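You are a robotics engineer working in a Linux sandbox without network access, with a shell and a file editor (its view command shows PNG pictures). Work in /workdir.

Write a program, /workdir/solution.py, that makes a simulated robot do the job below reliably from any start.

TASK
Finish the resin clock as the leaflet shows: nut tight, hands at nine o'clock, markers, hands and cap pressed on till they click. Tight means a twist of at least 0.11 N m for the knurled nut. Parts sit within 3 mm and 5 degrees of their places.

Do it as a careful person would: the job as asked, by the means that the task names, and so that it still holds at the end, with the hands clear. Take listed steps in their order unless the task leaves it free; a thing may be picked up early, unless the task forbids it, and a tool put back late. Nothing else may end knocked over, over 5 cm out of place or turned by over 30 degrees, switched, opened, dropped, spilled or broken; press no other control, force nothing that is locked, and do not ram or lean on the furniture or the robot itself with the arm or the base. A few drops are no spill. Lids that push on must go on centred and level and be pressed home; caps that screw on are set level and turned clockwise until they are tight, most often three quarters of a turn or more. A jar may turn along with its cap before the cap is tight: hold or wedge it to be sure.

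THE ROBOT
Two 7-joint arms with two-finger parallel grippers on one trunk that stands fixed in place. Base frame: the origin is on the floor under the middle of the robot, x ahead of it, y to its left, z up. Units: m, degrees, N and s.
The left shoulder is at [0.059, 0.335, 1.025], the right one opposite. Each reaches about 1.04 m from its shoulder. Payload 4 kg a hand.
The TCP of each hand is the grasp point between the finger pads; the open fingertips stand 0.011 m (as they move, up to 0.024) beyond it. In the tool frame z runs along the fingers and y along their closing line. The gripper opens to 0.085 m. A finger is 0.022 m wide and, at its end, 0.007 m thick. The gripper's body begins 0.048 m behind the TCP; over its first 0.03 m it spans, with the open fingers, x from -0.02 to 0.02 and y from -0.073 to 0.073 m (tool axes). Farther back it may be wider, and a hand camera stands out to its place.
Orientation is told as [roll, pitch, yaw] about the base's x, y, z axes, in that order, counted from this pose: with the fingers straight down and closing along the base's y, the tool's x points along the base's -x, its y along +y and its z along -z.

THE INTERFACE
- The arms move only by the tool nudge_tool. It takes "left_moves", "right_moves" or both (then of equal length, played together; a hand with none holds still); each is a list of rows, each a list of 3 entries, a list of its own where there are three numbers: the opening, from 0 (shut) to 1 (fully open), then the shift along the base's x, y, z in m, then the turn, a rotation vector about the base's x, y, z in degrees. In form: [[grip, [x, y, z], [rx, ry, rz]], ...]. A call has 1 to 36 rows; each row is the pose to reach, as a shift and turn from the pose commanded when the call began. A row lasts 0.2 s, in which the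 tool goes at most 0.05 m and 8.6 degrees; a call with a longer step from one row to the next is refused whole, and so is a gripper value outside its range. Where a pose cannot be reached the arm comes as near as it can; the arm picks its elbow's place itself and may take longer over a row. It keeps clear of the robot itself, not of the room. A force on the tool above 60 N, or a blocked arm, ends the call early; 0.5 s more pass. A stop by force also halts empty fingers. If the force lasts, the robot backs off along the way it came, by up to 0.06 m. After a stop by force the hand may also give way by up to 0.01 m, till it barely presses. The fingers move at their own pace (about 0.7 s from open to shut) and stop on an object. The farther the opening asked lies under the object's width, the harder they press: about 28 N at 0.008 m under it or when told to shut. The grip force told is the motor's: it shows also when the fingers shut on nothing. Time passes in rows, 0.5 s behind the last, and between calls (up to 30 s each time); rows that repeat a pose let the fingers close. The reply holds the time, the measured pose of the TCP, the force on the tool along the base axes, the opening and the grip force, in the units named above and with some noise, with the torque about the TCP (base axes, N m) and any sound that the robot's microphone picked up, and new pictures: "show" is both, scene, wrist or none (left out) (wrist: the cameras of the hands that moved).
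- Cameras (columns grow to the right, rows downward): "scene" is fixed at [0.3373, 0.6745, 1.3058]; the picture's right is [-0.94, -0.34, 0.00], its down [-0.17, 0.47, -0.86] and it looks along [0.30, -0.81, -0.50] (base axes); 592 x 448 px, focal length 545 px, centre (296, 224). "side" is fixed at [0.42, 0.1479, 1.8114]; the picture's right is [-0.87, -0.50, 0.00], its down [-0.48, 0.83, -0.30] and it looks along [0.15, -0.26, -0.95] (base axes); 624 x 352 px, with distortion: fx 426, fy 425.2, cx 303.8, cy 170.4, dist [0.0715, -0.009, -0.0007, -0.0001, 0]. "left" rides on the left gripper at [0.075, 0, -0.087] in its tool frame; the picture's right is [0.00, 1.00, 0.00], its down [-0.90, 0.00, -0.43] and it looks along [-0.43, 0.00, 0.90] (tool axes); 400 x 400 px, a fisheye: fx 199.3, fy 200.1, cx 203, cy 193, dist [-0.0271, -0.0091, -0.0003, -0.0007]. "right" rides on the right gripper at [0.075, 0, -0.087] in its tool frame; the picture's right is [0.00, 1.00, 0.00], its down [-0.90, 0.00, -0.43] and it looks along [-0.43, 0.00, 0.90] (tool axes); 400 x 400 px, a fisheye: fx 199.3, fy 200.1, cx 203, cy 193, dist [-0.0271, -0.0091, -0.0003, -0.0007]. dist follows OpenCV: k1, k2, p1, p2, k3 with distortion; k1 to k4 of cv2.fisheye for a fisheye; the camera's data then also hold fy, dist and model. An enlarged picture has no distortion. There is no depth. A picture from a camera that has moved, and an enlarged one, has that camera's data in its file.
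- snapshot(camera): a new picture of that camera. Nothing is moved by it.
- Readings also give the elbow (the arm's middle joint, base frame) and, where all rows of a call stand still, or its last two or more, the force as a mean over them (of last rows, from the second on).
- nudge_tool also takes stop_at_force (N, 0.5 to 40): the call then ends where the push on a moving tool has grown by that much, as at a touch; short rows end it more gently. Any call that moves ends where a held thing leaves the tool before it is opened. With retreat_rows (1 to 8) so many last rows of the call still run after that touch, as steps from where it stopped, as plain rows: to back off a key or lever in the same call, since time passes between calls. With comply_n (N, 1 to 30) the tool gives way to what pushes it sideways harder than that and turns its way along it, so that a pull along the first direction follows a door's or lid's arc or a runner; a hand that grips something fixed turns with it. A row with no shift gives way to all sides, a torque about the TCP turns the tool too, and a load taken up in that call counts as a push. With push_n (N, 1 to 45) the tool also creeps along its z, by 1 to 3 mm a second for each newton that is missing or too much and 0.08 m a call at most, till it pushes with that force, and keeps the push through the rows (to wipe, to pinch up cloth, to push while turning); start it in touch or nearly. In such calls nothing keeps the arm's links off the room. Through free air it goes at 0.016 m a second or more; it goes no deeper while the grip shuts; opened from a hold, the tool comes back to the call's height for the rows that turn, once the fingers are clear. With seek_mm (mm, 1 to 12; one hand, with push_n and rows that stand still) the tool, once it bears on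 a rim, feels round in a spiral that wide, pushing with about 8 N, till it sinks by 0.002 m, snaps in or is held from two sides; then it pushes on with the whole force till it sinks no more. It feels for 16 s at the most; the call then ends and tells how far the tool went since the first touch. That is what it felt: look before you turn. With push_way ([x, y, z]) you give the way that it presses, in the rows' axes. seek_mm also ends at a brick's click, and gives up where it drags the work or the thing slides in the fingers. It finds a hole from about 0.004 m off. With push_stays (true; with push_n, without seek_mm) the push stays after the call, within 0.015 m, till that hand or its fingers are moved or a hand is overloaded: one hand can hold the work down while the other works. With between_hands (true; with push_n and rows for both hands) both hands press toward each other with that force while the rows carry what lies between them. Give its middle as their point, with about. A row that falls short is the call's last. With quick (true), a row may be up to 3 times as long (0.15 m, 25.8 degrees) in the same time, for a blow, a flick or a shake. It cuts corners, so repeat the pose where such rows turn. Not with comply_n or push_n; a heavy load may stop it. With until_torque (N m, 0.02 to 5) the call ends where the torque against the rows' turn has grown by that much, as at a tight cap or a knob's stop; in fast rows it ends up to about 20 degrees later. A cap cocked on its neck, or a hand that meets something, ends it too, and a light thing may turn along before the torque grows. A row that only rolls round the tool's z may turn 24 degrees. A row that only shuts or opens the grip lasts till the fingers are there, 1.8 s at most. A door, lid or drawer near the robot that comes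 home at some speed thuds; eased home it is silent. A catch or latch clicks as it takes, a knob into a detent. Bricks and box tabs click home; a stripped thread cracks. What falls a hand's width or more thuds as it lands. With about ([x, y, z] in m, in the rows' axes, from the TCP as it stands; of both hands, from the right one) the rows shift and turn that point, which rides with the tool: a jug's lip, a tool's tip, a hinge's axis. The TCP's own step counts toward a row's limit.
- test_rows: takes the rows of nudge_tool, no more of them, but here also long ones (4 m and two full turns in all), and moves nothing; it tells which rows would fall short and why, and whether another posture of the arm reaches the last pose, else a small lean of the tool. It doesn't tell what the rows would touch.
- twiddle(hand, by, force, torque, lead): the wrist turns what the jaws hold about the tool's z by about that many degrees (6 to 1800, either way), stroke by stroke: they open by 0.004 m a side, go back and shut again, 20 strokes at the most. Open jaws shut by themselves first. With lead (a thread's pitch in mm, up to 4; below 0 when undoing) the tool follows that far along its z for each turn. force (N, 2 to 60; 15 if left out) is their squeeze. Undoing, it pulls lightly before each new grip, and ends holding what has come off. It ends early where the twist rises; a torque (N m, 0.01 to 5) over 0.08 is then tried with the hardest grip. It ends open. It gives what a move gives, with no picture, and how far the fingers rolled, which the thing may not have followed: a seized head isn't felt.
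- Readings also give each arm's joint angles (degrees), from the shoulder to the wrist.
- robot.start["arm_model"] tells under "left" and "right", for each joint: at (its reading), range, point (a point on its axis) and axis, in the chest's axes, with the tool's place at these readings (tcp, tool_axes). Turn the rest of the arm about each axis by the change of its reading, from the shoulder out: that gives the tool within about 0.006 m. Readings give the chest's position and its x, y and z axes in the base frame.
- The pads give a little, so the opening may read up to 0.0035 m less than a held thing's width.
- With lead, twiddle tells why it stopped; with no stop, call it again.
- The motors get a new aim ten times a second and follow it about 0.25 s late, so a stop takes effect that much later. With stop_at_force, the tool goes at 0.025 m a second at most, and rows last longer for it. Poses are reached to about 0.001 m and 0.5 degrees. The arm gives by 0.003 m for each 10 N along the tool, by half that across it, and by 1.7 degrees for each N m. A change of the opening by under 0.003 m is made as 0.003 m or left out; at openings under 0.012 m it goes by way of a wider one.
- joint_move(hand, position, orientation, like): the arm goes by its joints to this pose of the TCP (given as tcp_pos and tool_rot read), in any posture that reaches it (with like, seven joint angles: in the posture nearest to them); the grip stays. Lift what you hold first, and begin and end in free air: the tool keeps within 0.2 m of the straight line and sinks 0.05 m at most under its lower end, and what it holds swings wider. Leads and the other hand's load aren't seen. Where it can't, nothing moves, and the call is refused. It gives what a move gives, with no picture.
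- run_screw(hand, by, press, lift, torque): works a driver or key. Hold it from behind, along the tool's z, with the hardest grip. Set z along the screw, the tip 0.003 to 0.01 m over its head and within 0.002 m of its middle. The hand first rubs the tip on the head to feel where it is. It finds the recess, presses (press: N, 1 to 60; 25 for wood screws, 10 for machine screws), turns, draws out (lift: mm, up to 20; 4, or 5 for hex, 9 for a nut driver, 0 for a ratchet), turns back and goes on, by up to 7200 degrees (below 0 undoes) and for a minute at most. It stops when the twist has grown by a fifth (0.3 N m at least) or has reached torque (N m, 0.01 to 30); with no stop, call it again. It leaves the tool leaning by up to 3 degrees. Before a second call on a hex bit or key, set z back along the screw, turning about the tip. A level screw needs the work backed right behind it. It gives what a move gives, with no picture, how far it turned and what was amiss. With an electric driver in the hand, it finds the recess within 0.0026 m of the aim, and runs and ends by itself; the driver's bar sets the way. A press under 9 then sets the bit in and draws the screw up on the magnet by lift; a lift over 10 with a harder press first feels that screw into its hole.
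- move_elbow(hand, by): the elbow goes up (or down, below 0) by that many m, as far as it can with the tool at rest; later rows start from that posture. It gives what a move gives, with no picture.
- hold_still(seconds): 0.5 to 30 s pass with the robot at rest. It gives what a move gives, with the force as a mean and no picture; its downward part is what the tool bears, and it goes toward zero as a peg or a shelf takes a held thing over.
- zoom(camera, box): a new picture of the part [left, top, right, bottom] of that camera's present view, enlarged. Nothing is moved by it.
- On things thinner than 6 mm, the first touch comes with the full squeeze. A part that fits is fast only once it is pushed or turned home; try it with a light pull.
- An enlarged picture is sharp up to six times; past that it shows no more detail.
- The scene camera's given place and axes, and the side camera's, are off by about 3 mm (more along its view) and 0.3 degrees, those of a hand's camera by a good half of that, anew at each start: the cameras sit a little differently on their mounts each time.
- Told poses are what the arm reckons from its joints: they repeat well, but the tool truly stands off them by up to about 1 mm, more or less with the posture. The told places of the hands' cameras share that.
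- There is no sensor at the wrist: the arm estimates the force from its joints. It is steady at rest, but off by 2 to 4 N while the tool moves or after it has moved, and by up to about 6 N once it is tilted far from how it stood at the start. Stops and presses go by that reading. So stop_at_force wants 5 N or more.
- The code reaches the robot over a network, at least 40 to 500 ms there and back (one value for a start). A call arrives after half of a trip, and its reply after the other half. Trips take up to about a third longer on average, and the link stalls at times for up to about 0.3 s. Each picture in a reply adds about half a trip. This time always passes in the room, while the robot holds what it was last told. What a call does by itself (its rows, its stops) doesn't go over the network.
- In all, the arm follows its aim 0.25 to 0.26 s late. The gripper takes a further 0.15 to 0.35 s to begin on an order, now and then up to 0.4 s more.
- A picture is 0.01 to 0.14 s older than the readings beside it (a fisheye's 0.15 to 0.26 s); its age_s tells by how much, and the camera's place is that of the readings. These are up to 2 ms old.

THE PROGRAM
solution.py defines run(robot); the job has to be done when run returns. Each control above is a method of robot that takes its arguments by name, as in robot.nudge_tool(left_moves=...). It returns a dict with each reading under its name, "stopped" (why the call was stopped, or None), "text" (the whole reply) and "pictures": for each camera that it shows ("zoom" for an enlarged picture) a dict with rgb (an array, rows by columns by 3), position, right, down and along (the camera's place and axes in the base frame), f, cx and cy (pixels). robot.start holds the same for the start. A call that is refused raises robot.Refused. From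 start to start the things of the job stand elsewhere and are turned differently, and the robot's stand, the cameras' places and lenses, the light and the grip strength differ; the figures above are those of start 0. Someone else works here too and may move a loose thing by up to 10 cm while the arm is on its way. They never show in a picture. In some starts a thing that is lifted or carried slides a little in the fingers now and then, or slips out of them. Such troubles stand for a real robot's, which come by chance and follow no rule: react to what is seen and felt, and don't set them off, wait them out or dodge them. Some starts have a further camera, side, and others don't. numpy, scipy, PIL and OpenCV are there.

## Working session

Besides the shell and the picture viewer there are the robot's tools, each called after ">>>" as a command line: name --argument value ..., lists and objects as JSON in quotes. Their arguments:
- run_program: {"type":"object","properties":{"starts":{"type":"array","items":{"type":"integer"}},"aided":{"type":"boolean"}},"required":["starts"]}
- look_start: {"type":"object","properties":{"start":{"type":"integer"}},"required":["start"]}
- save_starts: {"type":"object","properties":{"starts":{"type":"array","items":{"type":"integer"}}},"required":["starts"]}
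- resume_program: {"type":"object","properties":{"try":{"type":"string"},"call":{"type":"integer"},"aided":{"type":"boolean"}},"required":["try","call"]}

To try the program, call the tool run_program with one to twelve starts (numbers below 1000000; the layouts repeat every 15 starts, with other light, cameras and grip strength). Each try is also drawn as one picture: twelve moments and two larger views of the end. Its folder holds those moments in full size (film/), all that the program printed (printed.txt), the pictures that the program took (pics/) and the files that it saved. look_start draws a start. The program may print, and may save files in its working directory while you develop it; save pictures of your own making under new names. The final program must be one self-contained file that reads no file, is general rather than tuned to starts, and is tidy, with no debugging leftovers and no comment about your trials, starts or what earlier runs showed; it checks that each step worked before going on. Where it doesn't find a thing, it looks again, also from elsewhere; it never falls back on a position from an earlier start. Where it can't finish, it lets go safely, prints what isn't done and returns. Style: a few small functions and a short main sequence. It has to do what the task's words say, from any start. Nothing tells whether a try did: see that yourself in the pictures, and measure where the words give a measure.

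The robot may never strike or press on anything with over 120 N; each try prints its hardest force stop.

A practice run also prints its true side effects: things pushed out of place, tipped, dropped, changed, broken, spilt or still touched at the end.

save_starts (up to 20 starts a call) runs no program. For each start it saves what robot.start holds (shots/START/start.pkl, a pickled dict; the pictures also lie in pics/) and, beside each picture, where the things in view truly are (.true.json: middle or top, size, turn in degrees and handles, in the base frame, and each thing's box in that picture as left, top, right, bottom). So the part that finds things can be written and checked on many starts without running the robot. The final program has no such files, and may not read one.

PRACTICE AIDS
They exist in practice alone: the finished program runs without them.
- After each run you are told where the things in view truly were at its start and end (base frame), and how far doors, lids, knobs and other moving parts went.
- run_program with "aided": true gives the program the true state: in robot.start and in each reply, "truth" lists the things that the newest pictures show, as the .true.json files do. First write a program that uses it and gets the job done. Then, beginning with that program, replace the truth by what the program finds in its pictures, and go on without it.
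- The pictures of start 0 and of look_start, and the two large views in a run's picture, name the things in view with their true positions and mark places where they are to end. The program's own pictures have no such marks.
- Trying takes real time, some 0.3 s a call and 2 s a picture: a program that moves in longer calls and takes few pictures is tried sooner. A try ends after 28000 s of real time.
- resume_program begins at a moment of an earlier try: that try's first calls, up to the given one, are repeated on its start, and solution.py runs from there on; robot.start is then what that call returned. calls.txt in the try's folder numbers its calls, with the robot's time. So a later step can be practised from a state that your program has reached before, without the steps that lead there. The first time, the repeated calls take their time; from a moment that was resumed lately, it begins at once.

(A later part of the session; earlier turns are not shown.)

View /workdir/runs/002_start1/pics/000_scene.png

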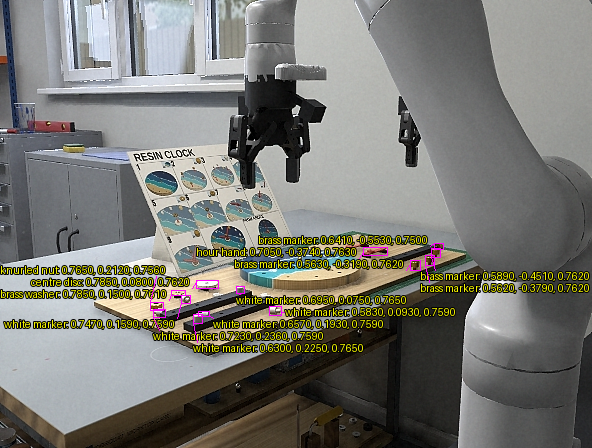

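View /workdir/runs/002_start1/pics/000_side.png

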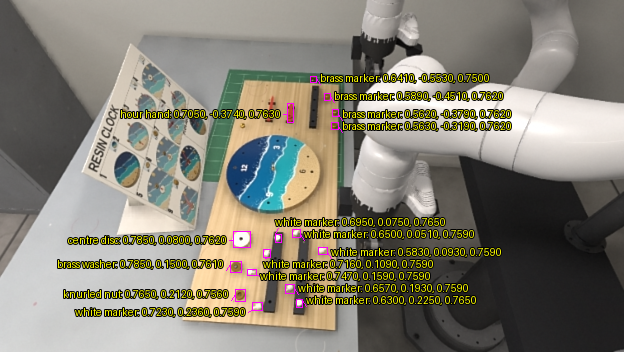

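```bash
cd /workdir; cat > /workdir/tab.py <<'E'
import json,glob,pickle
for s in range(15):
    th={}
    for f in glob.glob(f'shots/{s}/pics/*.true.json'):
        for t in json.load(open(f))['things']:
            th[(t['name'],tuple(t['centre']))]=t
    st=pickle.load(open(f'shots/{s}/start.pkl','rb'))
    print('== start',s,list(st['pictures']),st['left_tcp_pos'],st['right_tcp_pos'],st['chest position'], st['pictures']['scene']['position'], st['pictures']['left']['rgb'].shape, st['pictures']['left']['f'], st['pictures']['left'].get('model'))
    for k in sorted(th): 
        t=th[k]; print('   ',t['name'],t['centre'],t['size'],t['yaw'],t['tilt'],t['foot_top_z'], {a:b for a,b in t.items() if a not in('name','centre','size','yaw','tilt','foot_top_z','box')} or '')
E
python3 tab.py
python3 - <<'E'
from PIL import Image
import os
for cam in ['scene','side']:
    W=Image.new('RGB',(4*500,4*370))
    for s in range(15):
        f=f'/workdir/shots/{s}/pics/000_{cam}.png'
        if os.path.exists(f):
            im=Image.open(f); im.thumbnail((500,370)); W.paste(im,((s%4)*500,(s//4)*370))
    W.save(f'/workdir/pics/all_{cam}.png')
E
```

```text
== start 0 ['scene', 'right', 'left', 'side'] [0.4336, 0.1527, 1.052] [0.4574, -0.2935, 1.0654] [-0.0001, 0.0002, 1.0249] [0.3373 0.6745 1.3058] (400, 400, 3) 199.3 fisheye
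    brass marker [0.527, -0.411, 0.75] [0.02, 0.02, 0.02] 78.0 92 [0.738, 0.762] 
    brass marker [0.599, -0.509, 0.762] [0.02, 0.02, 0.02] -171.0 0 [0.752, 0.772] 
    brass marker [0.603, -0.321, 0.762] [0.02, 0.02, 0.02] 97.0 0 [0.752, 0.772] 
    brass marker [0.626, -0.579, 0.75] [0.02, 0.02, 0.02] 168.0 0 [0.74, 0.76] 
    brass washer [0.785, 0.15, 0.761] [0.025, 0.024, 0.002] -90.0 0 [0.76, 0.762] 
    centre disc [0.785, 0.08, 0.762] [0.042, 0.04, 0.005] -90.0 0 [0.76, 0.765] 
    hour hand [0.705, -0.374, 0.763] [0.088, 0.018, 0.007] 90.0 0 [0.76, 0.767] 
    knurled nut [0.769, 0.28, 0.75] [0.021, 0.02, 0.008] -3.0 90 [0.736, 0.764] 
    white marker [0.555, 0.103, 0.759] [0.014, 0.014, 0.019] -16.0 92 [0.75, 0.767] 
    white marker [0.557, 0.07, 0.759] [0.014, 0.014, 0.019] 84.0 92 [0.75, 0.767] 
    white marker [0.59, 0.243, 0.759] [0.014, 0.014, 0.019] 70.0 92 [0.75, 0.767] 
    white marker [0.606, 0.18, 0.759] [0.014, 0.014, 0.019] 42.0 92 [0.75, 0.767] 
    white marker [0.664, 0.213, 0.759] [0.014, 0.014, 0.019] 54.0 92 [0.75, 0.767] 
    white marker [0.695, 0.075, 0.765] [0.014, 0.014, 0.019] -90.0 0 [0.756, 0.775] 
    white marker [0.695, 0.125, 0.765] [0.014, 0.014, 0.019] -90.0 0 [0.756, 0.775] 
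    white marker [0.741, 0.158, 0.759] [0.014, 0.014, 0.019] 72.0 92 [0.75, 0.767] 
== start 1 ['scene', 'right', 'left', 'side'] [0.5169, 0.1672, 1.0016] [0.4939, -0.2262, 1.004] [-0.0001, -0.0001, 1.0247] [-0.1308  0.8137  1.1133] (400, 400, 3) 199.3 fisheye
    brass marker [0.562, -0.379, 0.762] [0.02, 0.02, 0.02] -127.0 0 [0.752, 0.772] 
    brass marker [0.563, -0.319, 0.762] [0.02, 0.02, 0.02] 143.0 0 [0.752, 0.772] 
    brass marker [0.589, -0.451, 0.762] [0.02, 0.02, 0.02] 115.0 0 [0.752, 0.772] 
    brass marker [0.641, -0.553, 0.75] [0.02, 0.02, 0.02] 177.0 92 [0.736, 0.764] 
    brass washer [0.785, 0.15, 0.761] [0.025, 0.024, 0.002] -90.0 0 [0.76, 0.762] 
    centre disc [0.785, 0.08, 0.762] [0.042, 0.04, 0.005] -90.0 0 [0.76, 0.765] 
    hour hand [0.705, -0.374, 0.763] [0.088, 0.018, 0.007] 90.0 0 [0.76, 0.767] 
    knurled nut [0.765, 0.212, 0.756] [0.021, 0.02, 0.008] 146.0 0 [0.752, 0.76] 
    white marker [0.583, 0.093, 0.759] [0.014, 0.014, 0.019] 23.0 92 [0.752, 0.766] 
    white marker [0.63, 0.225, 0.765] [0.014, 0.014, 0.019] -90.0 0 [0.756, 0.775] 
    white marker [0.65, 0.051, 0.759] [0.014, 0.014, 0.019] 63.0 92 [0.752, 0.766] 
    white marker [0.657, 0.193, 0.759] [0.014, 0.014, 0.019] -137.0 92 [0.752, 0.766] 
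    white marker [0.695, 0.075, 0.765] [0.014, 0.014, 0.019] -90.0 0 [0.756, 0.775] 
    white marker [0.716, 0.109, 0.759] [0.014, 0.014, 0.019] 68.0 92 [0.752, 0.766] 
    white marker [0.723, 0.236, 0.759] [0.014, 0.014, 0.019] -154.0 92 [0.752, 0.766] 
    white marker [0.747, 0.159, 0.759] [0.014, 0.014, 0.019] -8.0 92 [0.752, 0.766] 
== start 2 ['scene', 'right', 'left', 'side'] [0.434, 0.1531, 1.0883] [0.4664, -0.2785, 1.0339] [0.0, 0.0001, 1.0248] [0.3407 0.7396 1.07  ] (400, 400, 3) 199.3 fisheye
    brass marker [0.506, -0.368, 0.75] [0.02, 0.02, 0.02] 167.0 180 [0.74, 0.76] 
    brass marker [0.575, -0.325, 0.762] [0.02, 0.02, 0.02] -131.0 0 [0.752, 0.772] 
    brass marker [0.578, -0.441, 0.762] [0.02, 0.02, 0.02] -34.0 0 [0.752, 0.772] 
    brass marker [0.591, -0.491, 0.762] [0.02, 0.02, 0.02] 67.0 0 [0.752, 0.772] 
    brass washer [0.785, 0.15, 0.761] [0.025, 0.024, 0.002] -90.0 0 [0.76, 0.762] 
    centre disc [0.785, 0.08, 0.762] [0.042, 0.04, 0.005] -90.0 0 [0.76, 0.765] 
    hour hand [0.705, -0.374, 0.763] [0.088, 0.018, 0.007] 90.0 0 [0.76, 0.767] 
    knurled nut [0.745, 0.193, 0.756] [0.021, 0.02, 0.008] 90.0 0 [0.752, 0.76] 
    white marker [0.562, 0.115, 0.759] [0.014, 0.014, 0.019] 155.0 92 [0.752, 0.766] 
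    white marker [0.574, 0.295, 0.747] [0.014, 0.014, 0.019] 129.0 92 [0.738, 0.755] 
    white marker [0.584, 0.058, 0.759] [0.014, 0.014, 0.019] -162.0 92 [0.752, 0.766] 
    white marker [0.63, 0.175, 0.765] [0.014, 0.014, 0.019] -90.0 0 [0.756, 0.775] 
    white marker [0.661, 0.284, 0.749] [0.014, 0.014, 0.019] -40.0 180 [0.74, 0.759] 
    white marker [0.695, 0.075, 0.765] [0.014, 0.014, 0.019] -90.0 0 [0.756, 0.775] 
    white marker [0.695, 0.175, 0.765] [0.014, 0.014, 0.019] -90.0 0 [0.756, 0.775] 
    white marker [0.722, 0.145, 0.759] [0.014, 0.014, 0.019] 170.0 92 [0.752, 0.766] 
== start 3 ['scene', 'right', 'left', 'side'] [0.4826, 0.25, 1.0621] [0.431, -0.1597, 1.0935] [-0.0, -0.0, 1.0247] [0.0149 0.7254 1.1297] (400, 400, 3) 199.3 fisheye
    brass marker [0.574, -0.148, 0.762] [0.02, 0.02, 0.02] -21.0 0 [0.752, 0.772] 
    brass marker [0.589, -0.351, 0.762] [0.02, 0.02, 0.02] -151.0 0 [0.752, 0.772] 
    brass marker [0.601, -0.237, 0.762] [0.02, 0.02, 0.02] 92.0 0 [0.752, 0.772] 
    brass marker [0.655, -0.402, 0.75] [0.02, 0.02, 0.02] -29.0 0 [0.74, 0.76] 
    brass washer [0.785, 0.3, 0.761] [0.025, 0.024, 0.002] -90.0 0 [0.76, 0.762] 
    centre disc [0.785, 0.23, 0.762] [0.042, 0.04, 0.005] -90.0 0 [0.76, 0.765] 
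    hour hand [0.705, -0.224, 0.763] [0.088, 0.018, 0.007] 90.0 0 [0.76, 0.767] 
    knurled nut [0.789, 0.443, 0.744] [0.021, 0.02, 0.008] 14.0 180 [0.74, 0.748] 
    white marker [0.536, 0.235, 0.749] [0.014, 0.014, 0.019] 99.0 180 [0.74, 0.759] 
    white marker [0.564, 0.302, 0.759] [0.014, 0.014, 0.019] -54.0 92 [0.752, 0.766] 
    white marker [0.591, 0.258, 0.759] [0.014, 0.014, 0.019] -52.0 92 [0.752, 0.766] 
    white marker [0.606, 0.398, 0.759] [0.014, 0.014, 0.019] -102.0 92 [0.752, 0.766] 
    white marker [0.654, 0.431, 0.747] [0.014, 0.014, 0.019] 46.0 92 [0.738, 0.755] 
    white marker [0.695, 0.225, 0.765] [0.014, 0.014, 0.019] -90.0 0 [0.756, 0.775] 
    white marker [0.695, 0.275, 0.765] [0.014, 0.014, 0.019] -90.0 0 [0.756, 0.775] 
    white marker [0.737, 0.294, 0.759] [0.014, 0.014, 0.019] -168.0 92 [0.752, 0.766] 
== start 4 ['scene', 'right', 'left', 'side'] [0.4376, 0.141, 1.1023] [0.4815, -0.2522, 1.0608] [-0.0001, 0.0, 1.0247] [0.3772 0.7521 1.0899] (400, 400, 3) 199.3 fisheye
    brass marker [0.533, -0.396, 0.75] [0.02, 0.02, 0.02] 91.0 92 [0.736, 0.764] 
    brass marker [0.568, -0.306, 0.762] [0.02, 0.02, 0.02] -17.0 0 [0.752, 0.772] 
    brass marker [0.582, -0.363, 0.762] [0.02, 0.02, 0.02] -108.0 0 [0.752, 0.772] 
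    brass marker [0.655, -0.256, 0.762] [0.02, 0.02, 0.02] 67.0 0 [0.752, 0.772] 
    brass washer [0.785, 0.2, 0.761] [0.025, 0.024, 0.002] -90.0 0 [0.76, 0.762] 
    centre disc [0.785, 0.13, 0.762] [0.042, 0.04, 0.005] -90.0 0 [0.76, 0.765] 
    hour hand [0.705, -0.324, 0.763] [0.088, 0.018, 0.007] 90.0 0 [0.76, 0.767] 
    knurled nut [0.785, 0.265, 0.756] [0.021, 0.02, 0.008] -90.0 0 [0.752, 0.76] 
    white marker [0.542, 0.137, 0.749] [0.014, 0.014, 0.019] -69.0 180 [0.74, 0.759] 
    white marker [0.584, 0.204, 0.759] [0.014, 0.014, 0.019] 8.0 92 [0.75, 0.767] 
    white marker [0.598, 0.241, 0.759] [0.014, 0.014, 0.019] -22.0 92 [0.75, 0.767] 
    white marker [0.665, 0.091, 0.759] [0.014, 0.014, 0.019] 31.0 92 [0.75, 0.767] 
    white marker [0.695, 0.125, 0.765] [0.014, 0.014, 0.019] -90.0 0 [0.756, 0.775] 
    white marker [0.695, 0.225, 0.765] [0.014, 0.014, 0.019] -90.0 0 [0.756, 0.775] 
    white marker [0.721, 0.171, 0.759] [0.014, 0.014, 0.019] -63.0 92 [0.75, 0.767] 
    white marker [0.725, 0.278, 0.759] [0.014, 0.014, 0.019] 57.0 92 [0.75, 0.767] 
== start 5 ['scene', 'right', 'left', 'side'] [0.4845, 0.2464, 1.0442] [0.477, -0.2603, 1.0709] [0.0001, 0.0002, 1.0247] [0.3069 0.8204 1.1198] (400, 400, 3) 199.3 fisheye
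    brass marker [0.531, -0.239, 0.75] [0.02, 0.02, 0.02] -135.0 0 [0.74, 0.76] 
    brass marker [0.563, -0.498, 0.75] [0.02, 0.02, 0.02] -176.0 92 [0.736, 0.764] 
    brass marker [0.604, -0.277, 0.762] [0.02, 0.02, 0.02] 83.0 0 [0.752, 0.772] 
    brass marker [0.653, -0.383, 0.762] [0.02, 0.02, 0.02] -170.0 0 [0.752, 0.772] 
    brass washer [0.785, 0.2, 0.761] [0.025, 0.024, 0.002] -90.0 0 [0.76, 0.762] 
    centre disc [0.785, 0.13, 0.762] [0.042, 0.04, 0.005] -90.0 0 [0.76, 0.765] 
    hour hand [0.705, -0.324, 0.763] [0.088, 0.018, 0.007] 90.0 0 [0.76, 0.767] 
    knurled nut [0.751, 0.39, 0.744] [0.021, 0.02, 0.008] 20.0 0 [0.74, 0.748] 
    white marker [0.572, 0.128, 0.759] [0.014, 0.014, 0.019] -66.0 92 [0.752, 0.766] 
    white marker [0.592, 0.194, 0.759] [0.014, 0.014, 0.019] -117.0 92 [0.752, 0.766] 
    white marker [0.61, 0.345, 0.749] [0.014, 0.014, 0.019] -24.0 180 [0.74, 0.759] 
    white marker [0.66, 0.24, 0.759] [0.014, 0.014, 0.019] 0.0 92 [0.752, 0.766] 
    white marker [0.695, 0.125, 0.765] [0.014, 0.014, 0.019] -90.0 0 [0.756, 0.775] 
    white marker [0.695, 0.175, 0.765] [0.014, 0.014, 0.019] -90.0 0 [0.756, 0.775] 
    white marker [0.749, 0.242, 0.759] [0.014, 0.014, 0.019] 2.0 92 [0.752, 0.766] 
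    white marker [0.759, 0.305, 0.759] [0.014, 0.014, 0.019] 101.0 92 [0.752, 0.766] 
== start 6 ['scene', 'right', 'left', 'side'] [0.5185, 0.1622, 1.0005] [0.469, -0.2749, 1.0745] [-0.0, -0.0, 1.0249] [0.0068 0.8584 1.2182] (400, 400, 3) 199.3 fisheye
    brass marker [0.557, -0.431, 0.762] [0.02, 0.02, 0.02] -110.0 0 [0.752, 0.772] 
    brass marker [0.56, -0.548, 0.762] [0.02, 0.02, 0.02] -132.0 0 [0.752, 0.772] 
    brass marker [0.568, -0.309, 0.762] [0.02, 0.02, 0.02] 61.0 0 [0.752, 0.772] 
    brass marker [0.573, -0.503, 0.762] [0.02, 0.02, 0.02] 175.0 0 [0.752, 0.772] 
    brass washer [0.785, 0.1, 0.761] [0.025, 0.024, 0.002] -90.0 0 [0.76, 0.762] 
    centre disc [0.785, 0.03, 0.762] [0.042, 0.04, 0.005] -90.0 0 [0.76, 0.765] 
    hour hand [0.705, -0.424, 0.763] [0.088, 0.018, 0.007] 90.0 0 [0.76, 0.767] 
    knurled nut [0.757, 0.196, 0.756] [0.021, 0.02, 0.008] -159.0 0 [0.752, 0.76] 
    white marker [0.535, -0.044, 0.749] [0.014, 0.014, 0.019] -102.0 180 [0.74, 0.759] 
    white marker [0.58, 0.203, 0.759] [0.014, 0.014, 0.019] 100.0 92 [0.75, 0.767] 
    white marker [0.604, 0.113, 0.759] [0.014, 0.014, 0.019] -94.0 92 [0.75, 0.767] 
    white marker [0.656, 0.04, 0.759] [0.014, 0.014, 0.019] -69.0 92 [0.749, 0.769] 
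    white marker [0.665, 0.122, 0.759] [0.014, 0.014, 0.019] -61.0 92 [0.751, 0.767] 
    white marker [0.673, 0.063, 0.759] [0.014, 0.014, 0.019] 98.0 92 [0.749, 0.769] 
    white marker [0.695, 0.025, 0.765] [0.014, 0.014, 0.019] -90.0 0 [0.756, 0.775] 
    white marker [0.695, 0.175, 0.765] [0.014, 0.014, 0.019] -90.0 0 [0.756, 0.775] 
== start 7 ['scene', 'right', 'left', 'side'] [0.4461, 0.1124, 1.0785] [0.4679, -0.35, 1.0881] [-0.0, -0.0, 1.025] [0.314  0.6741 1.1125] (400, 400, 3) 199.3 fisheye
    brass marker [0.507, -0.358, 0.75] [0.02, 0.02, 0.02] -83.0 180 [0.74, 0.76] 
    brass marker [0.515, -0.425, 0.75] [0.02, 0.02, 0.02] 8.0 180 [0.74, 0.76] 
    brass marker [0.58, -0.627, 0.75] [0.02, 0.02, 0.02] -48.0 180 [0.74, 0.76] 
    brass marker [0.586, -0.482, 0.762] [0.02, 0.02, 0.02] 120.0 0 [0.752, 0.772] 
    brass washer [0.785, 0.1, 0.761] [0.025, 0.024, 0.002] -90.0 0 [0.76, 0.762] 
    centre disc [0.785, 0.03, 0.762] [0.042, 0.04, 0.005] -90.0 0 [0.76, 0.765] 
    hour hand [0.705, -0.424, 0.763] [0.088, 0.018, 0.007] 90.0 0 [0.76, 0.767] 
    knurled nut [0.78, 0.214, 0.756] [0.021, 0.02, 0.008] 154.0 0 [0.752, 0.76] 
    white marker [0.556, 0.114, 0.759] [0.014, 0.014, 0.019] -71.0 92 [0.752, 0.766] 
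    white marker [0.563, 0.177, 0.759] [0.014, 0.014, 0.019] -9.0 92 [0.752, 0.766] 
    white marker [0.615, -0.025, 0.759] [0.014, 0.014, 0.019] 8.0 92 [0.752, 0.766] 
    white marker [0.63, 0.075, 0.765] [0.014, 0.014, 0.019] -90.0 0 [0.756, 0.775] 
    white marker [0.661, 0.046, 0.759] [0.014, 0.014, 0.019] 112.0 92 [0.752, 0.766] 
    white marker [0.695, 0.025, 0.765] [0.014, 0.014, 0.019] -90.0 0 [0.756, 0.775] 
    white marker [0.73, 0.17, 0.759] [0.014, 0.014, 0.019] -26.0 92 [0.752, 0.766] 
    white marker [0.739, 0.113, 0.759] [0.014, 0.014, 0.019] -136.0 92 [0.752, 0.766] 
== start 8 ['scene', 'right', 'left', 'side'] [0.4483, 0.1025, 1.0726] [0.4171, -0.1957, 1.0759] [-0.0001, 0.0, 1.0247] [0.1235 0.583  1.2663] (400, 400, 3) 199.3 fisheye
    brass marker [0.567, -0.366, 0.762] [0.02, 0.02, 0.02] 28.0 0 [0.752, 0.772] 
    brass marker [0.58, -0.323, 0.762] [0.02, 0.02, 0.02] -150.0 0 [0.752, 0.772] 
    brass marker [0.59, -0.451, 0.762] [0.02, 0.02, 0.02] -139.0 0 [0.752, 0.772] 
    brass marker [0.63, -0.435, 0.766] [0.02, 0.02, 0.02] -90.0 0 [0.756, 0.776] 
    brass washer [0.785, 0.15, 0.761] [0.025, 0.024, 0.002] -90.0 0 [0.76, 0.762] 
    centre disc [0.785, 0.08, 0.762] [0.042, 0.04, 0.005] -90.0 0 [0.76, 0.765] 
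    hour hand [0.705, -0.374, 0.763] [0.088, 0.018, 0.007] 90.0 0 [0.76, 0.767] 
    knurled nut [0.785, 0.241, 0.756] [0.021, 0.02, 0.008] 57.0 0 [0.752, 0.76] 
    white marker [0.577, 0.2, 0.759] [0.014, 0.014, 0.019] 84.0 92 [0.752, 0.766] 
    white marker [0.58, 0.237, 0.759] [0.014, 0.014, 0.019] 36.0 92 [0.752, 0.766] 
    white marker [0.604, 0.054, 0.759] [0.014, 0.014, 0.019] 16.0 92 [0.752, 0.766] 
    white marker [0.649, 0.131, 0.759] [0.014, 0.014, 0.019] -10.0 92 [0.75, 0.767] 
    white marker [0.67, 0.319, 0.749] [0.014, 0.014, 0.019] 157.0 180 [0.74, 0.759] 
    white marker [0.695, 0.075, 0.765] [0.014, 0.014, 0.019] -90.0 0 [0.756, 0.775] 
    white marker [0.72, 0.133, 0.759] [0.014, 0.014, 0.019] 108.0 92 [0.752, 0.766] 
    white marker [0.723, 0.182, 0.759] [0.014, 0.014, 0.019] -168.0 92 [0.752, 0.766] 
== start 9 ['scene', 'right', 'left', 'side'] [0.4241, 0.1772, 1.07] [0.4732, -0.2683, 1.0113] [0.0, -0.0001, 1.0248] [0.2551 0.7531 1.0684] (400, 400, 3) 199.3 fisheye
    brass marker [0.553, -0.453, 0.762] [0.02, 0.02, 0.02] 167.0 0 [0.752, 0.772] 
    brass marker [0.553, -0.341, 0.762] [0.02, 0.02, 0.02] 9.0 0 [0.752, 0.772] 
    brass marker [0.56, -0.416, 0.762] [0.02, 0.02, 0.02] 75.0 0 [0.752, 0.772] 
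    brass marker [0.607, -0.243, 0.762] [0.02, 0.02, 0.02] -71.0 0 [0.752, 0.772] 
    brass washer [0.785, 0.2, 0.761] [0.025, 0.024, 0.002] -90.0 0 [0.76, 0.762] 
    centre disc [0.785, 0.13, 0.762] [0.042, 0.04, 0.005] -90.0 0 [0.76, 0.765] 
    hour hand [0.705, -0.324, 0.763] [0.088, 0.018, 0.007] 90.0 0 [0.76, 0.767] 
    knurled nut [0.784, 0.293, 0.756] [0.021, 0.02, 0.008] -126.0 0 [0.752, 0.76] 
    white marker [0.521, 0.08, 0.747] [0.014, 0.014, 0.019] 139.0 92 [0.739, 0.755] 
    white marker [0.54, 0.152, 0.75] [0.014, 0.014, 0.019] -79.0 180 [0.74, 0.759] 
    white marker [0.625, 0.339, 0.747] [0.014, 0.014, 0.019] -136.0 92 [0.739, 0.755] 
    white marker [0.63, 0.225, 0.765] [0.014, 0.014, 0.019] -90.0 0 [0.756, 0.775] 
    white marker [0.66, 0.153, 0.759] [0.014, 0.014, 0.019] -14.0 92 [0.752, 0.766] 
    white marker [0.669, 0.317, 0.759] [0.014, 0.014, 0.019] -169.0 92 [0.752, 0.766] 
    white marker [0.695, 0.125, 0.765] [0.014, 0.014, 0.019] -90.0 0 [0.756, 0.775] 
    white marker [0.727, 0.204, 0.759] [0.014, 0.014, 0.019] -90.0 92 [0.752, 0.766] 
== start 10 ['scene', 'right', 'left', 'side'] [0.4439, 0.12, 1.0583] [0.4133, -0.2014, 1.097] [-0.0, 0.0, 1.0251] [0.3349 0.6606 1.1866] (400, 400, 3) 199.3 fisheye
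    brass marker [0.56, -0.283, 0.762] [0.02, 0.02, 0.02] -173.0 0 [0.752, 0.772] 
    brass marker [0.575, -0.415, 0.762] [0.02, 0.02, 0.02] 169.0 0 [0.752, 0.772] 
    brass marker [0.59, -0.379, 0.762] [0.02, 0.02, 0.02] 2.0 0 [0.752, 0.772] 
    brass marker [0.66, -0.481, 0.762] [0.02, 0.02, 0.02] -78.0 92 [0.75, 0.774] 
    brass washer [0.785, 0.15, 0.761] [0.025, 0.024, 0.002] -90.0 0 [0.76, 0.762] 
    centre disc [0.785, 0.08, 0.762] [0.042, 0.04, 0.005] -90.0 0 [0.76, 0.765] 
    hour hand [0.705, -0.374, 0.763] [0.088, 0.018, 0.007] 90.0 0 [0.76, 0.767] 
    knurled nut [0.732, 0.216, 0.756] [0.021, 0.02, 0.008] -13.0 0 [0.752, 0.76] 
    white marker [0.563, 0.149, 0.759] [0.014, 0.014, 0.019] 78.0 92 [0.752, 0.766] 
    white marker [0.569, 0.015, 0.759] [0.014, 0.014, 0.019] -159.0 92 [0.752, 0.766] 
    white marker [0.656, 0.107, 0.759] [0.014, 0.014, 0.019] -74.0 92 [0.752, 0.766] 
    white marker [0.66, 0.23, 0.759] [0.014, 0.014, 0.019] 135.0 92 [0.752, 0.766] 
    white marker [0.695, 0.075, 0.765] [0.014, 0.014, 0.019] -90.0 0 [0.756, 0.775] 
    white marker [0.695, 0.125, 0.765] [0.014, 0.014, 0.019] -90.0 0 [0.756, 0.775] 
    white marker [0.695, 0.225, 0.765] [0.014, 0.014, 0.019] -90.0 0 [0.756, 0.775] 
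    white marker [0.722, 0.179, 0.759] [0.014, 0.014, 0.019] -76.0 92 [0.752, 0.766] 
== start 11 ['scene', 'right', 'left', 'side'] [0.5322, 0.1086, 1.0118] [0.4629, -0.285, 1.0884] [0.0002, -0.0001, 1.0248] [0.2391 1.0533 1.3126] (400, 400, 3) 199.3 fisheye
    brass marker [0.554, -0.299, 0.762] [0.02, 0.02, 0.02] -50.0 0 [0.752, 0.772] 
    brass marker [0.583, -0.395, 0.762] [0.02, 0.02, 0.02] 111.0 0 [0.752, 0.772] 
    brass marker [0.589, -0.567, 0.75] [0.02, 0.02, 0.02] -117.0 180 [0.74, 0.76] 
    brass marker [0.63, -0.435, 0.766] [0.02, 0.02, 0.02] -90.0 0 [0.756, 0.776] 
    brass washer [0.785, 0.15, 0.761] [0.025, 0.024, 0.002] -90.0 0 [0.76, 0.762] 
    centre disc [0.785, 0.08, 0.762] [0.042, 0.04, 0.005] -90.0 0 [0.76, 0.765] 
    hour hand [0.705, -0.374, 0.763] [0.088, 0.018, 0.007] 90.0 0 [0.76, 0.767] 
    knurled nut [0.736, 0.213, 0.756] [0.021, 0.02, 0.008] -151.0 0 [0.752, 0.76] 
    white marker [0.534, 0.113, 0.747] [0.014, 0.014, 0.019] -83.0 92 [0.739, 0.755] 
    white marker [0.54, 0.191, 0.749] [0.014, 0.014, 0.019] 53.0 180 [0.74, 0.759] 
    white marker [0.594, 0.074, 0.759] [0.014, 0.014, 0.019] 160.0 92 [0.752, 0.766] 
    white marker [0.654, 0.193, 0.759] [0.014, 0.014, 0.019] 19.0 92 [0.752, 0.766] 
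    white marker [0.657, 0.316, 0.749] [0.014, 0.014, 0.019] 148.0 180 [0.74, 0.759] 
    white marker [0.695, 0.075, 0.765] [0.014, 0.014, 0.019] -90.0 0 [0.756, 0.775] 
    white marker [0.695, 0.125, 0.765] [0.014, 0.014, 0.019] -90.0 0 [0.756, 0.775] 
    white marker [0.695, 0.175, 0.765] [0.014, 0.014, 0.019] -90.0 0 [0.756, 0.775] 
== start 12 ['scene', 'right', 'left', 'side'] [0.502, 0.2084, 1.0249] [0.425, -0.1755, 1.0938] [0.0, -0.0, 1.025] [0.1373 0.7054 1.0579] (400, 400, 3) 199.3 fisheye
    brass marker [0.591, -0.314, 0.762] [0.02, 0.02, 0.02] -114.0 0 [0.752, 0.772] 
    brass marker [0.593, -0.357, 0.762] [0.02, 0.02, 0.02] -165.0 0 [0.752, 0.772] 
    brass marker [0.629, -0.246, 0.762] [0.02, 0.02, 0.02] 2.0 92 [0.747, 0.776] 
    brass marker [0.633, -0.466, 0.762] [0.02, 0.02, 0.02] 2.0 0 [0.752, 0.772] 
    brass washer [0.785, 0.2, 0.761] [0.025, 0.024, 0.002] -90.0 0 [0.76, 0.762] 
    centre disc [0.785, 0.13, 0.762] [0.042, 0.04, 0.005] -90.0 0 [0.76, 0.765] 
    hour hand [0.705, -0.324, 0.763] [0.088, 0.018, 0.007] 90.0 0 [0.76, 0.767] 
    knurled nut [0.686, 0.361, 0.744] [0.021, 0.02, 0.008] 85.0 0 [0.74, 0.748] 
    white marker [0.577, 0.241, 0.759] [0.014, 0.014, 0.019] -99.0 92 [0.75, 0.767] 
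    white marker [0.599, 0.156, 0.759] [0.014, 0.014, 0.019] -44.0 92 [0.75, 0.767] 
    white marker [0.61, 0.073, 0.759] [0.014, 0.014, 0.019] -69.0 92 [0.75, 0.767] 
    white marker [0.63, 0.225, 0.765] [0.014, 0.014, 0.019] -90.0 0 [0.756, 0.775] 
    white marker [0.657, 0.163, 0.759] [0.014, 0.014, 0.019] -49.0 92 [0.75, 0.767] 
    white marker [0.695, 0.125, 0.765] [0.014, 0.014, 0.019] -90.0 0 [0.756, 0.775] 
    white marker [0.695, 0.225, 0.765] [0.014, 0.014, 0.019] -90.0 0 [0.756, 0.775] 
    white marker [0.744, 0.242, 0.759] [0.014, 0.014, 0.019] -126.0 92 [0.75, 0.767] 
== start 13 ['scene', 'right', 'left', 'side'] [0.444, 0.1199, 1.0812] [0.4749, -0.2652, 1.0645] [0.0002, 0.0, 1.0248] [0.3695 0.6798 1.2496] (400, 400, 3) 199.3 fisheye
== start 14 ['scene', 'right', 'left', 'side'] [0.4987, 0.2168, 1.036] [0.4366, -0.1439, 1.052] [0.0001, 0.0, 1.0249] [0.2528 0.833  1.1217] (400, 400, 3) 199.3 fisheye
    brass marker [0.556, -0.305, 0.762] [0.02, 0.02, 0.02] -159.0 0 [0.752, 0.772] 
    brass marker [0.575, -0.197, 0.762] [0.02, 0.02, 0.02] -169.0 0 [0.752, 0.772] 
    brass marker [0.581, -0.376, 0.762] [0.02, 0.02, 0.02] 81.0 0 [0.752, 0.772] 
    brass marker [0.606, -0.252, 0.762] [0.02, 0.02, 0.02] 6.0 0 [0.752, 0.772] 
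    brass washer [0.785, 0.3, 0.761] [0.025, 0.024, 0.002] -90.0 0 [0.76, 0.762] 
    centre disc [0.785, 0.23, 0.762] [0.042, 0.04, 0.005] -90.0 0 [0.76, 0.765] 
    hour hand [0.705, -0.224, 0.763] [0.088, 0.018, 0.007] 90.0 0 [0.76, 0.767] 
    knurled nut [0.734, 0.344, 0.756] [0.021, 0.02, 0.008] -39.0 0 [0.752, 0.76] 
    white marker [0.536, 0.164, 0.747] [0.014, 0.014, 0.019] -173.0 92 [0.737, 0.757] 
    white marker [0.579, 0.304, 0.759] [0.014, 0.014, 0.019] -57.0 92 [0.75, 0.767] 
    white marker [0.616, 0.446, 0.749] [0.014, 0.014, 0.019] 49.0 180 [0.74, 0.759] 
    white marker [0.63, 0.325, 0.765] [0.014, 0.014, 0.019] -90.0 0 [0.756, 0.775] 
    white marker [0.671, 0.392, 0.759] [0.014, 0.014, 0.019] -117.0 92 [0.75, 0.767] 
    white marker [0.695, 0.225, 0.765] [0.014, 0.014, 0.019] -90.0 0 [0.756, 0.775] 
    white marker [0.695, 0.275, 0.765] [0.014, 0.014, 0.019] -90.0 0 [0.756, 0.775] 
    white marker [0.695, 0.325, 0.765] [0.014, 0.014, 0.019] -90.0 0 [0.756, 0.775] 
```

View /workdir/pics/all_scene.png

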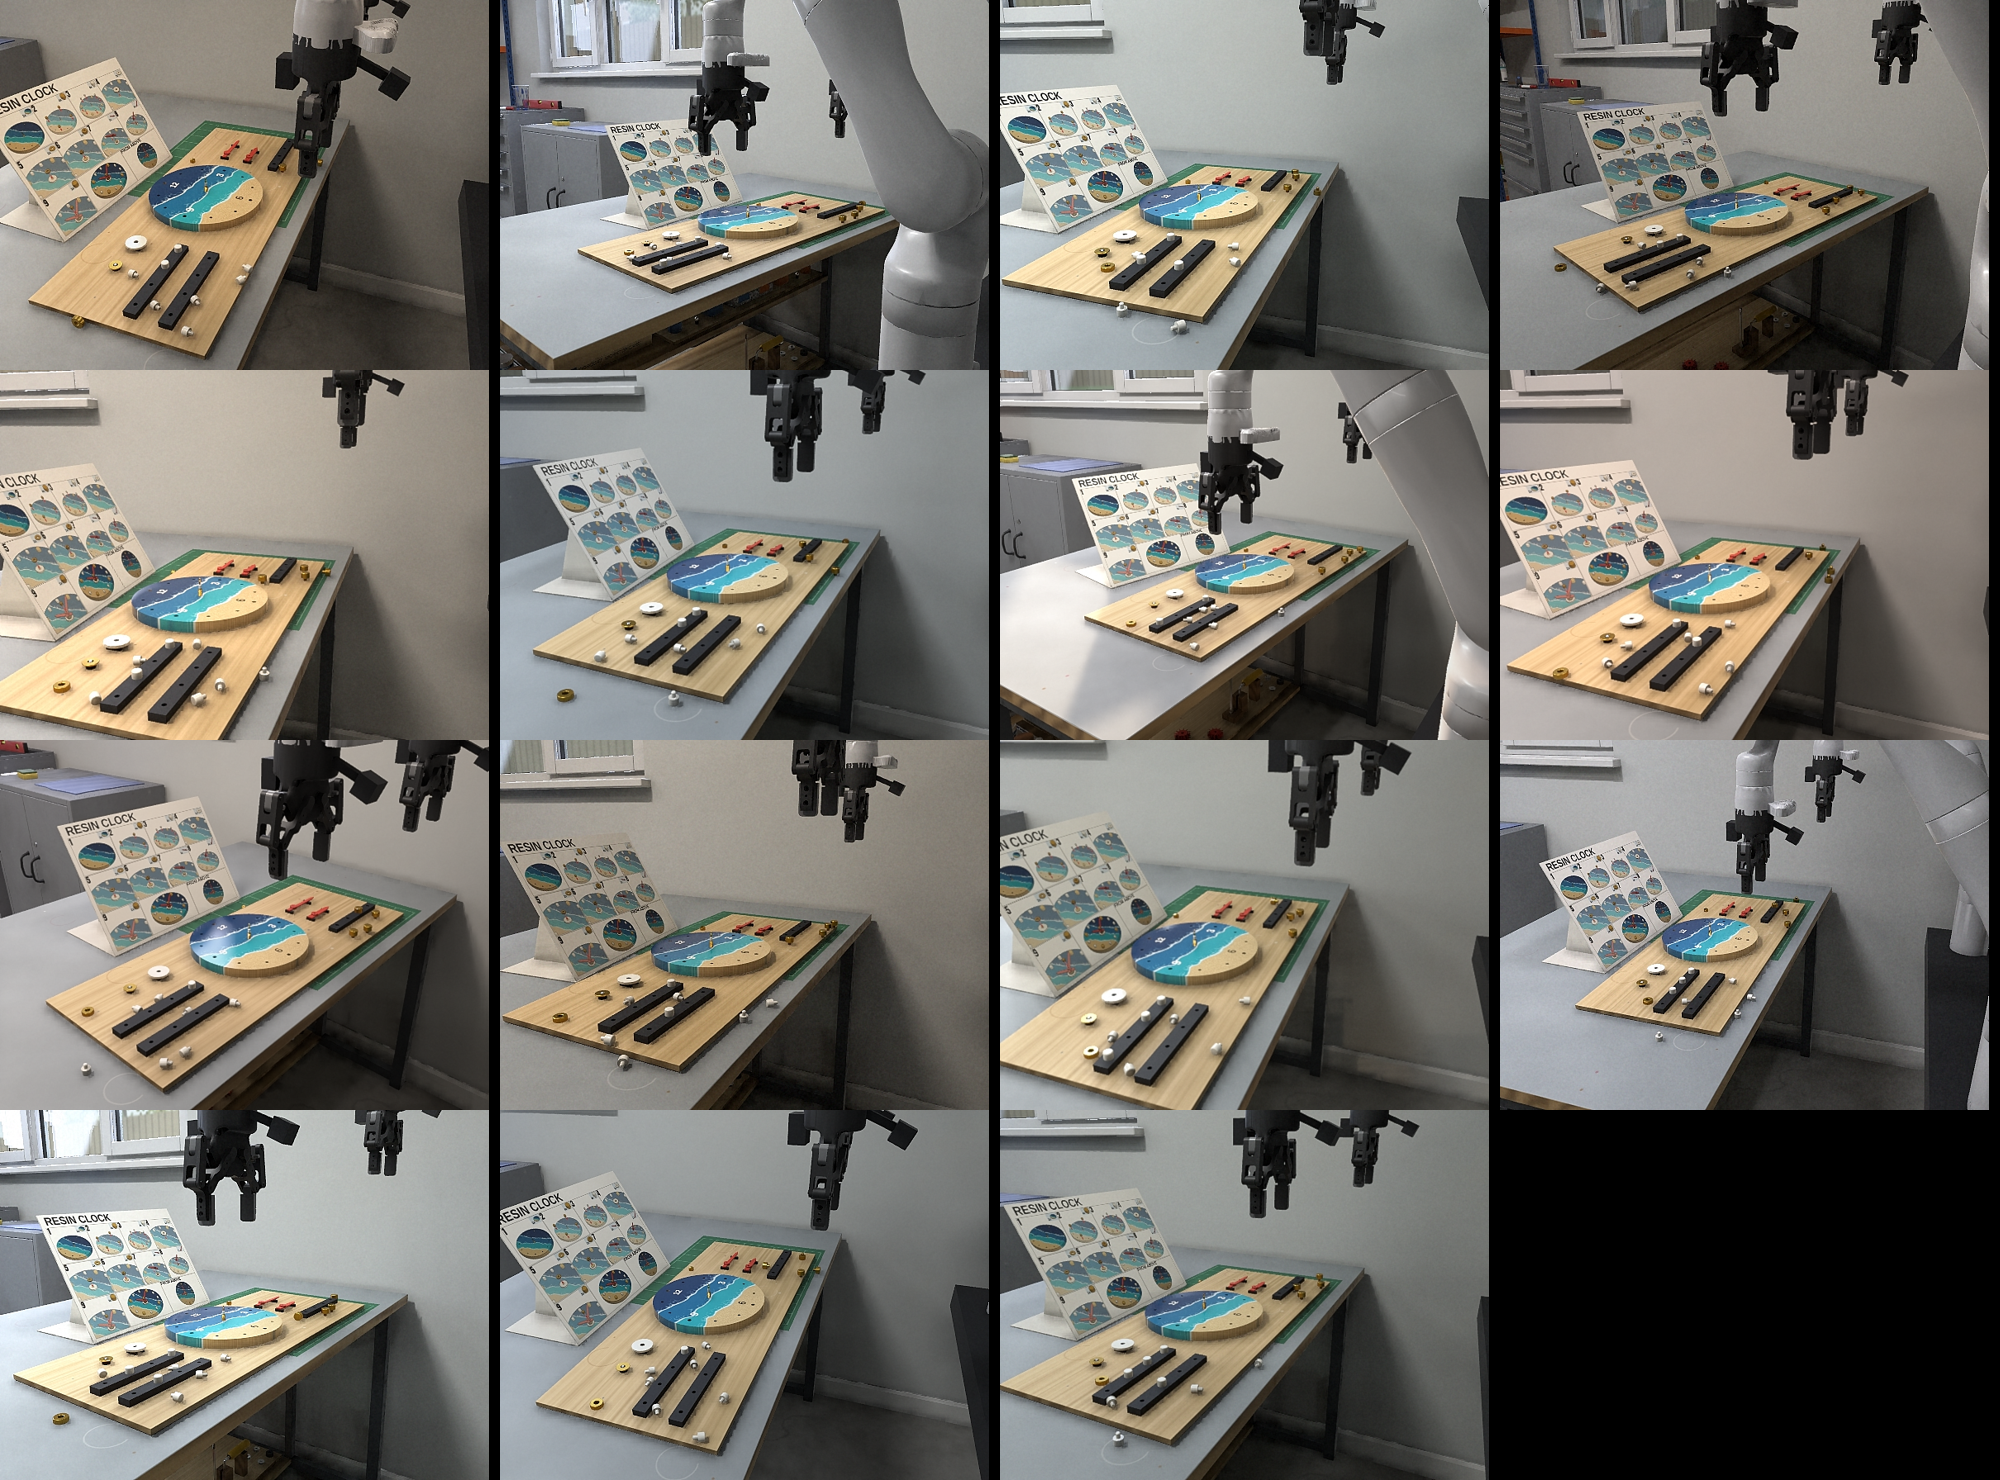

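View /workdir/pics/all_side.png

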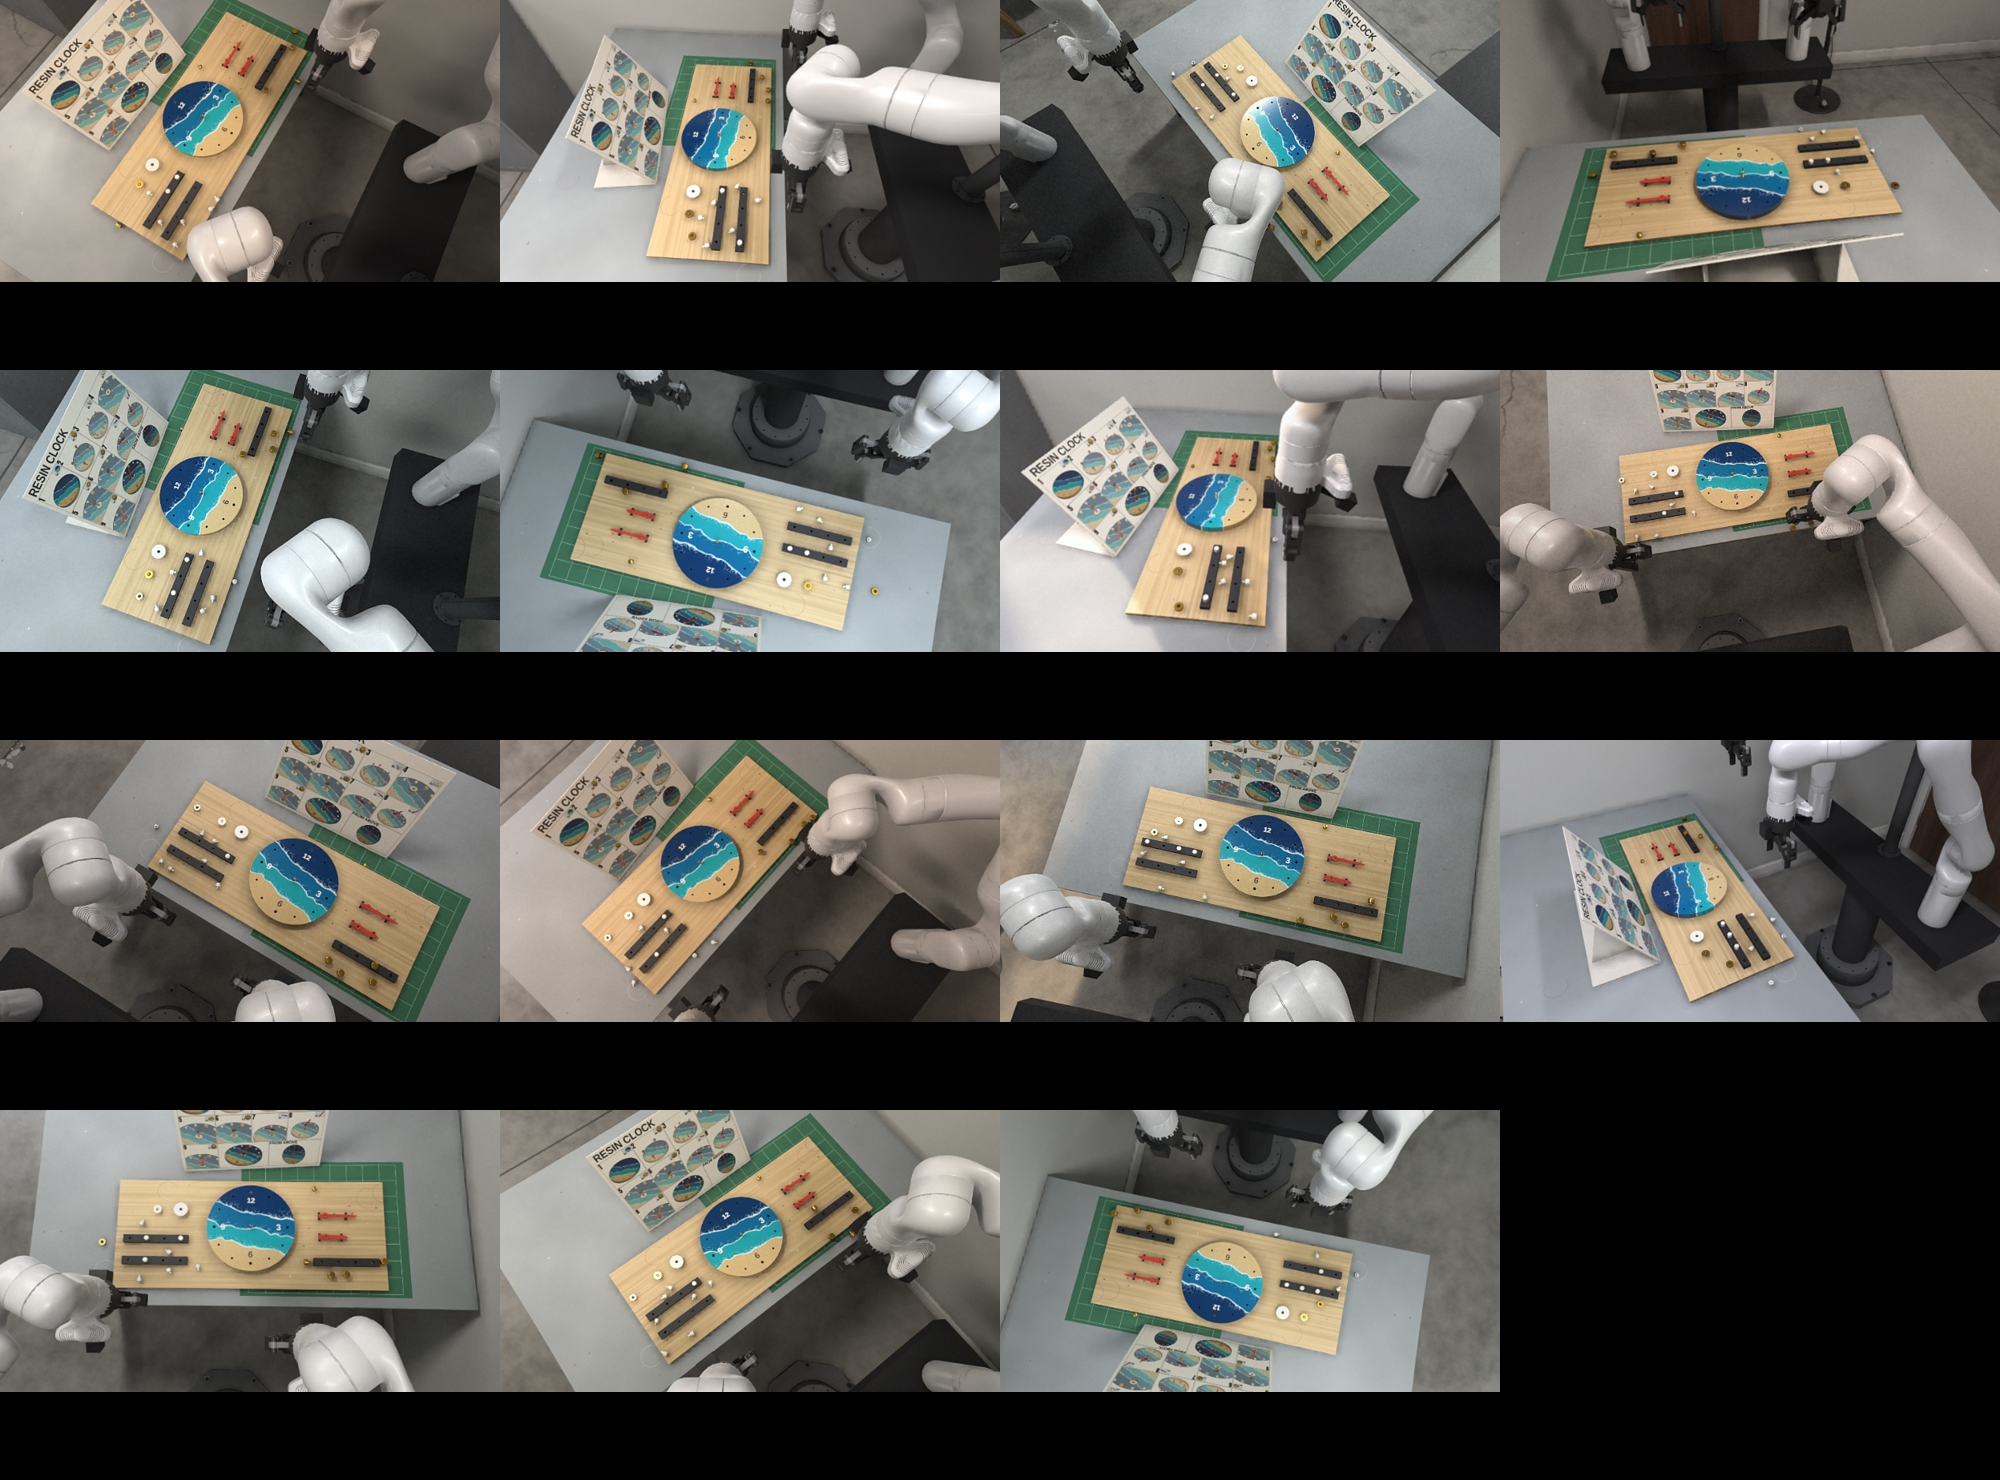

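```bash
cd /workdir; cat > solution.py <<'E'
import numpy as np, cv2, pickle
from scipy.spatial.transform import Rotation as Rot
R0=np.diag([-1.,1,-1])
def pose(r,h):
    return np.array(r[h+'_tcp_pos']), Rot.from_euler('xyz',r[h+'_tool_rot'],degrees=True)
def go(robot,r,h,p,rot,g=1.0,**k):
    p0,r0=pose(r,h)
    d=np.array(p)-p0; rv=(Rot.from_euler('xyz',rot,degrees=True)*r0.inv()).as_rotvec(degrees=True)
    n=int(max(1,np.ceil(np.linalg.norm(d)/0.04),np.ceil(np.linalg.norm(rv)/8)))
    rows=[[g,list(d*(i+1)/n),list(rv*(i+1)/n)] for i in range(n)]
    rows.append(rows[-1])
    return robot.nudge_tool(**{h+'_moves':rows},**k)
def run(robot):
    r=robot.start
    print(r.get('truth'))
    r=go(robot,r,'left',[0.5,0.3,1.05],[0,0,0])
    r=go(robot,r,'right',[0.68,-0.14,0.98],[0,-50,0],show='wrist')
    print(r['text'])
    for b in ([80,20,320,260],[100,40,220,160],[190,40,310,160],[100,130,220,250],[190,130,310,250]):
        z=robot.zoom(camera='right',box=b)
        print(z['text'],{k:(v if k!='rgb' else v.shape) for k,v in z['pictures']['zoom'].items()})
    z=robot.zoom(camera='scene',box=[0,60,220,300])
    z=robot.zoom(camera='side',box=[30,0,230,200])
    r=go(robot,r,'right',[0.68,-0.14,0.86],[0,0,0],show='wrist')
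    z=robot.zoom(camera='right',box=[80,100,320,340])
    z=robot.zoom(camera='right',box=[160,180,240,260])
    r=go(robot,r,'right',[0.70,-0.38,0.86],[0,0,0],show='wrist')
    z=robot.zoom(camera='right',box=[80,100,320,340])
    r=go(robot,r,'left',[0.72,0.12,0.86],[0,0,0],show='wrist')
    z=robot.zoom(camera='left',box=[80,100,320,340])
    print(r['text'])
E
```

```text
(no output)
```

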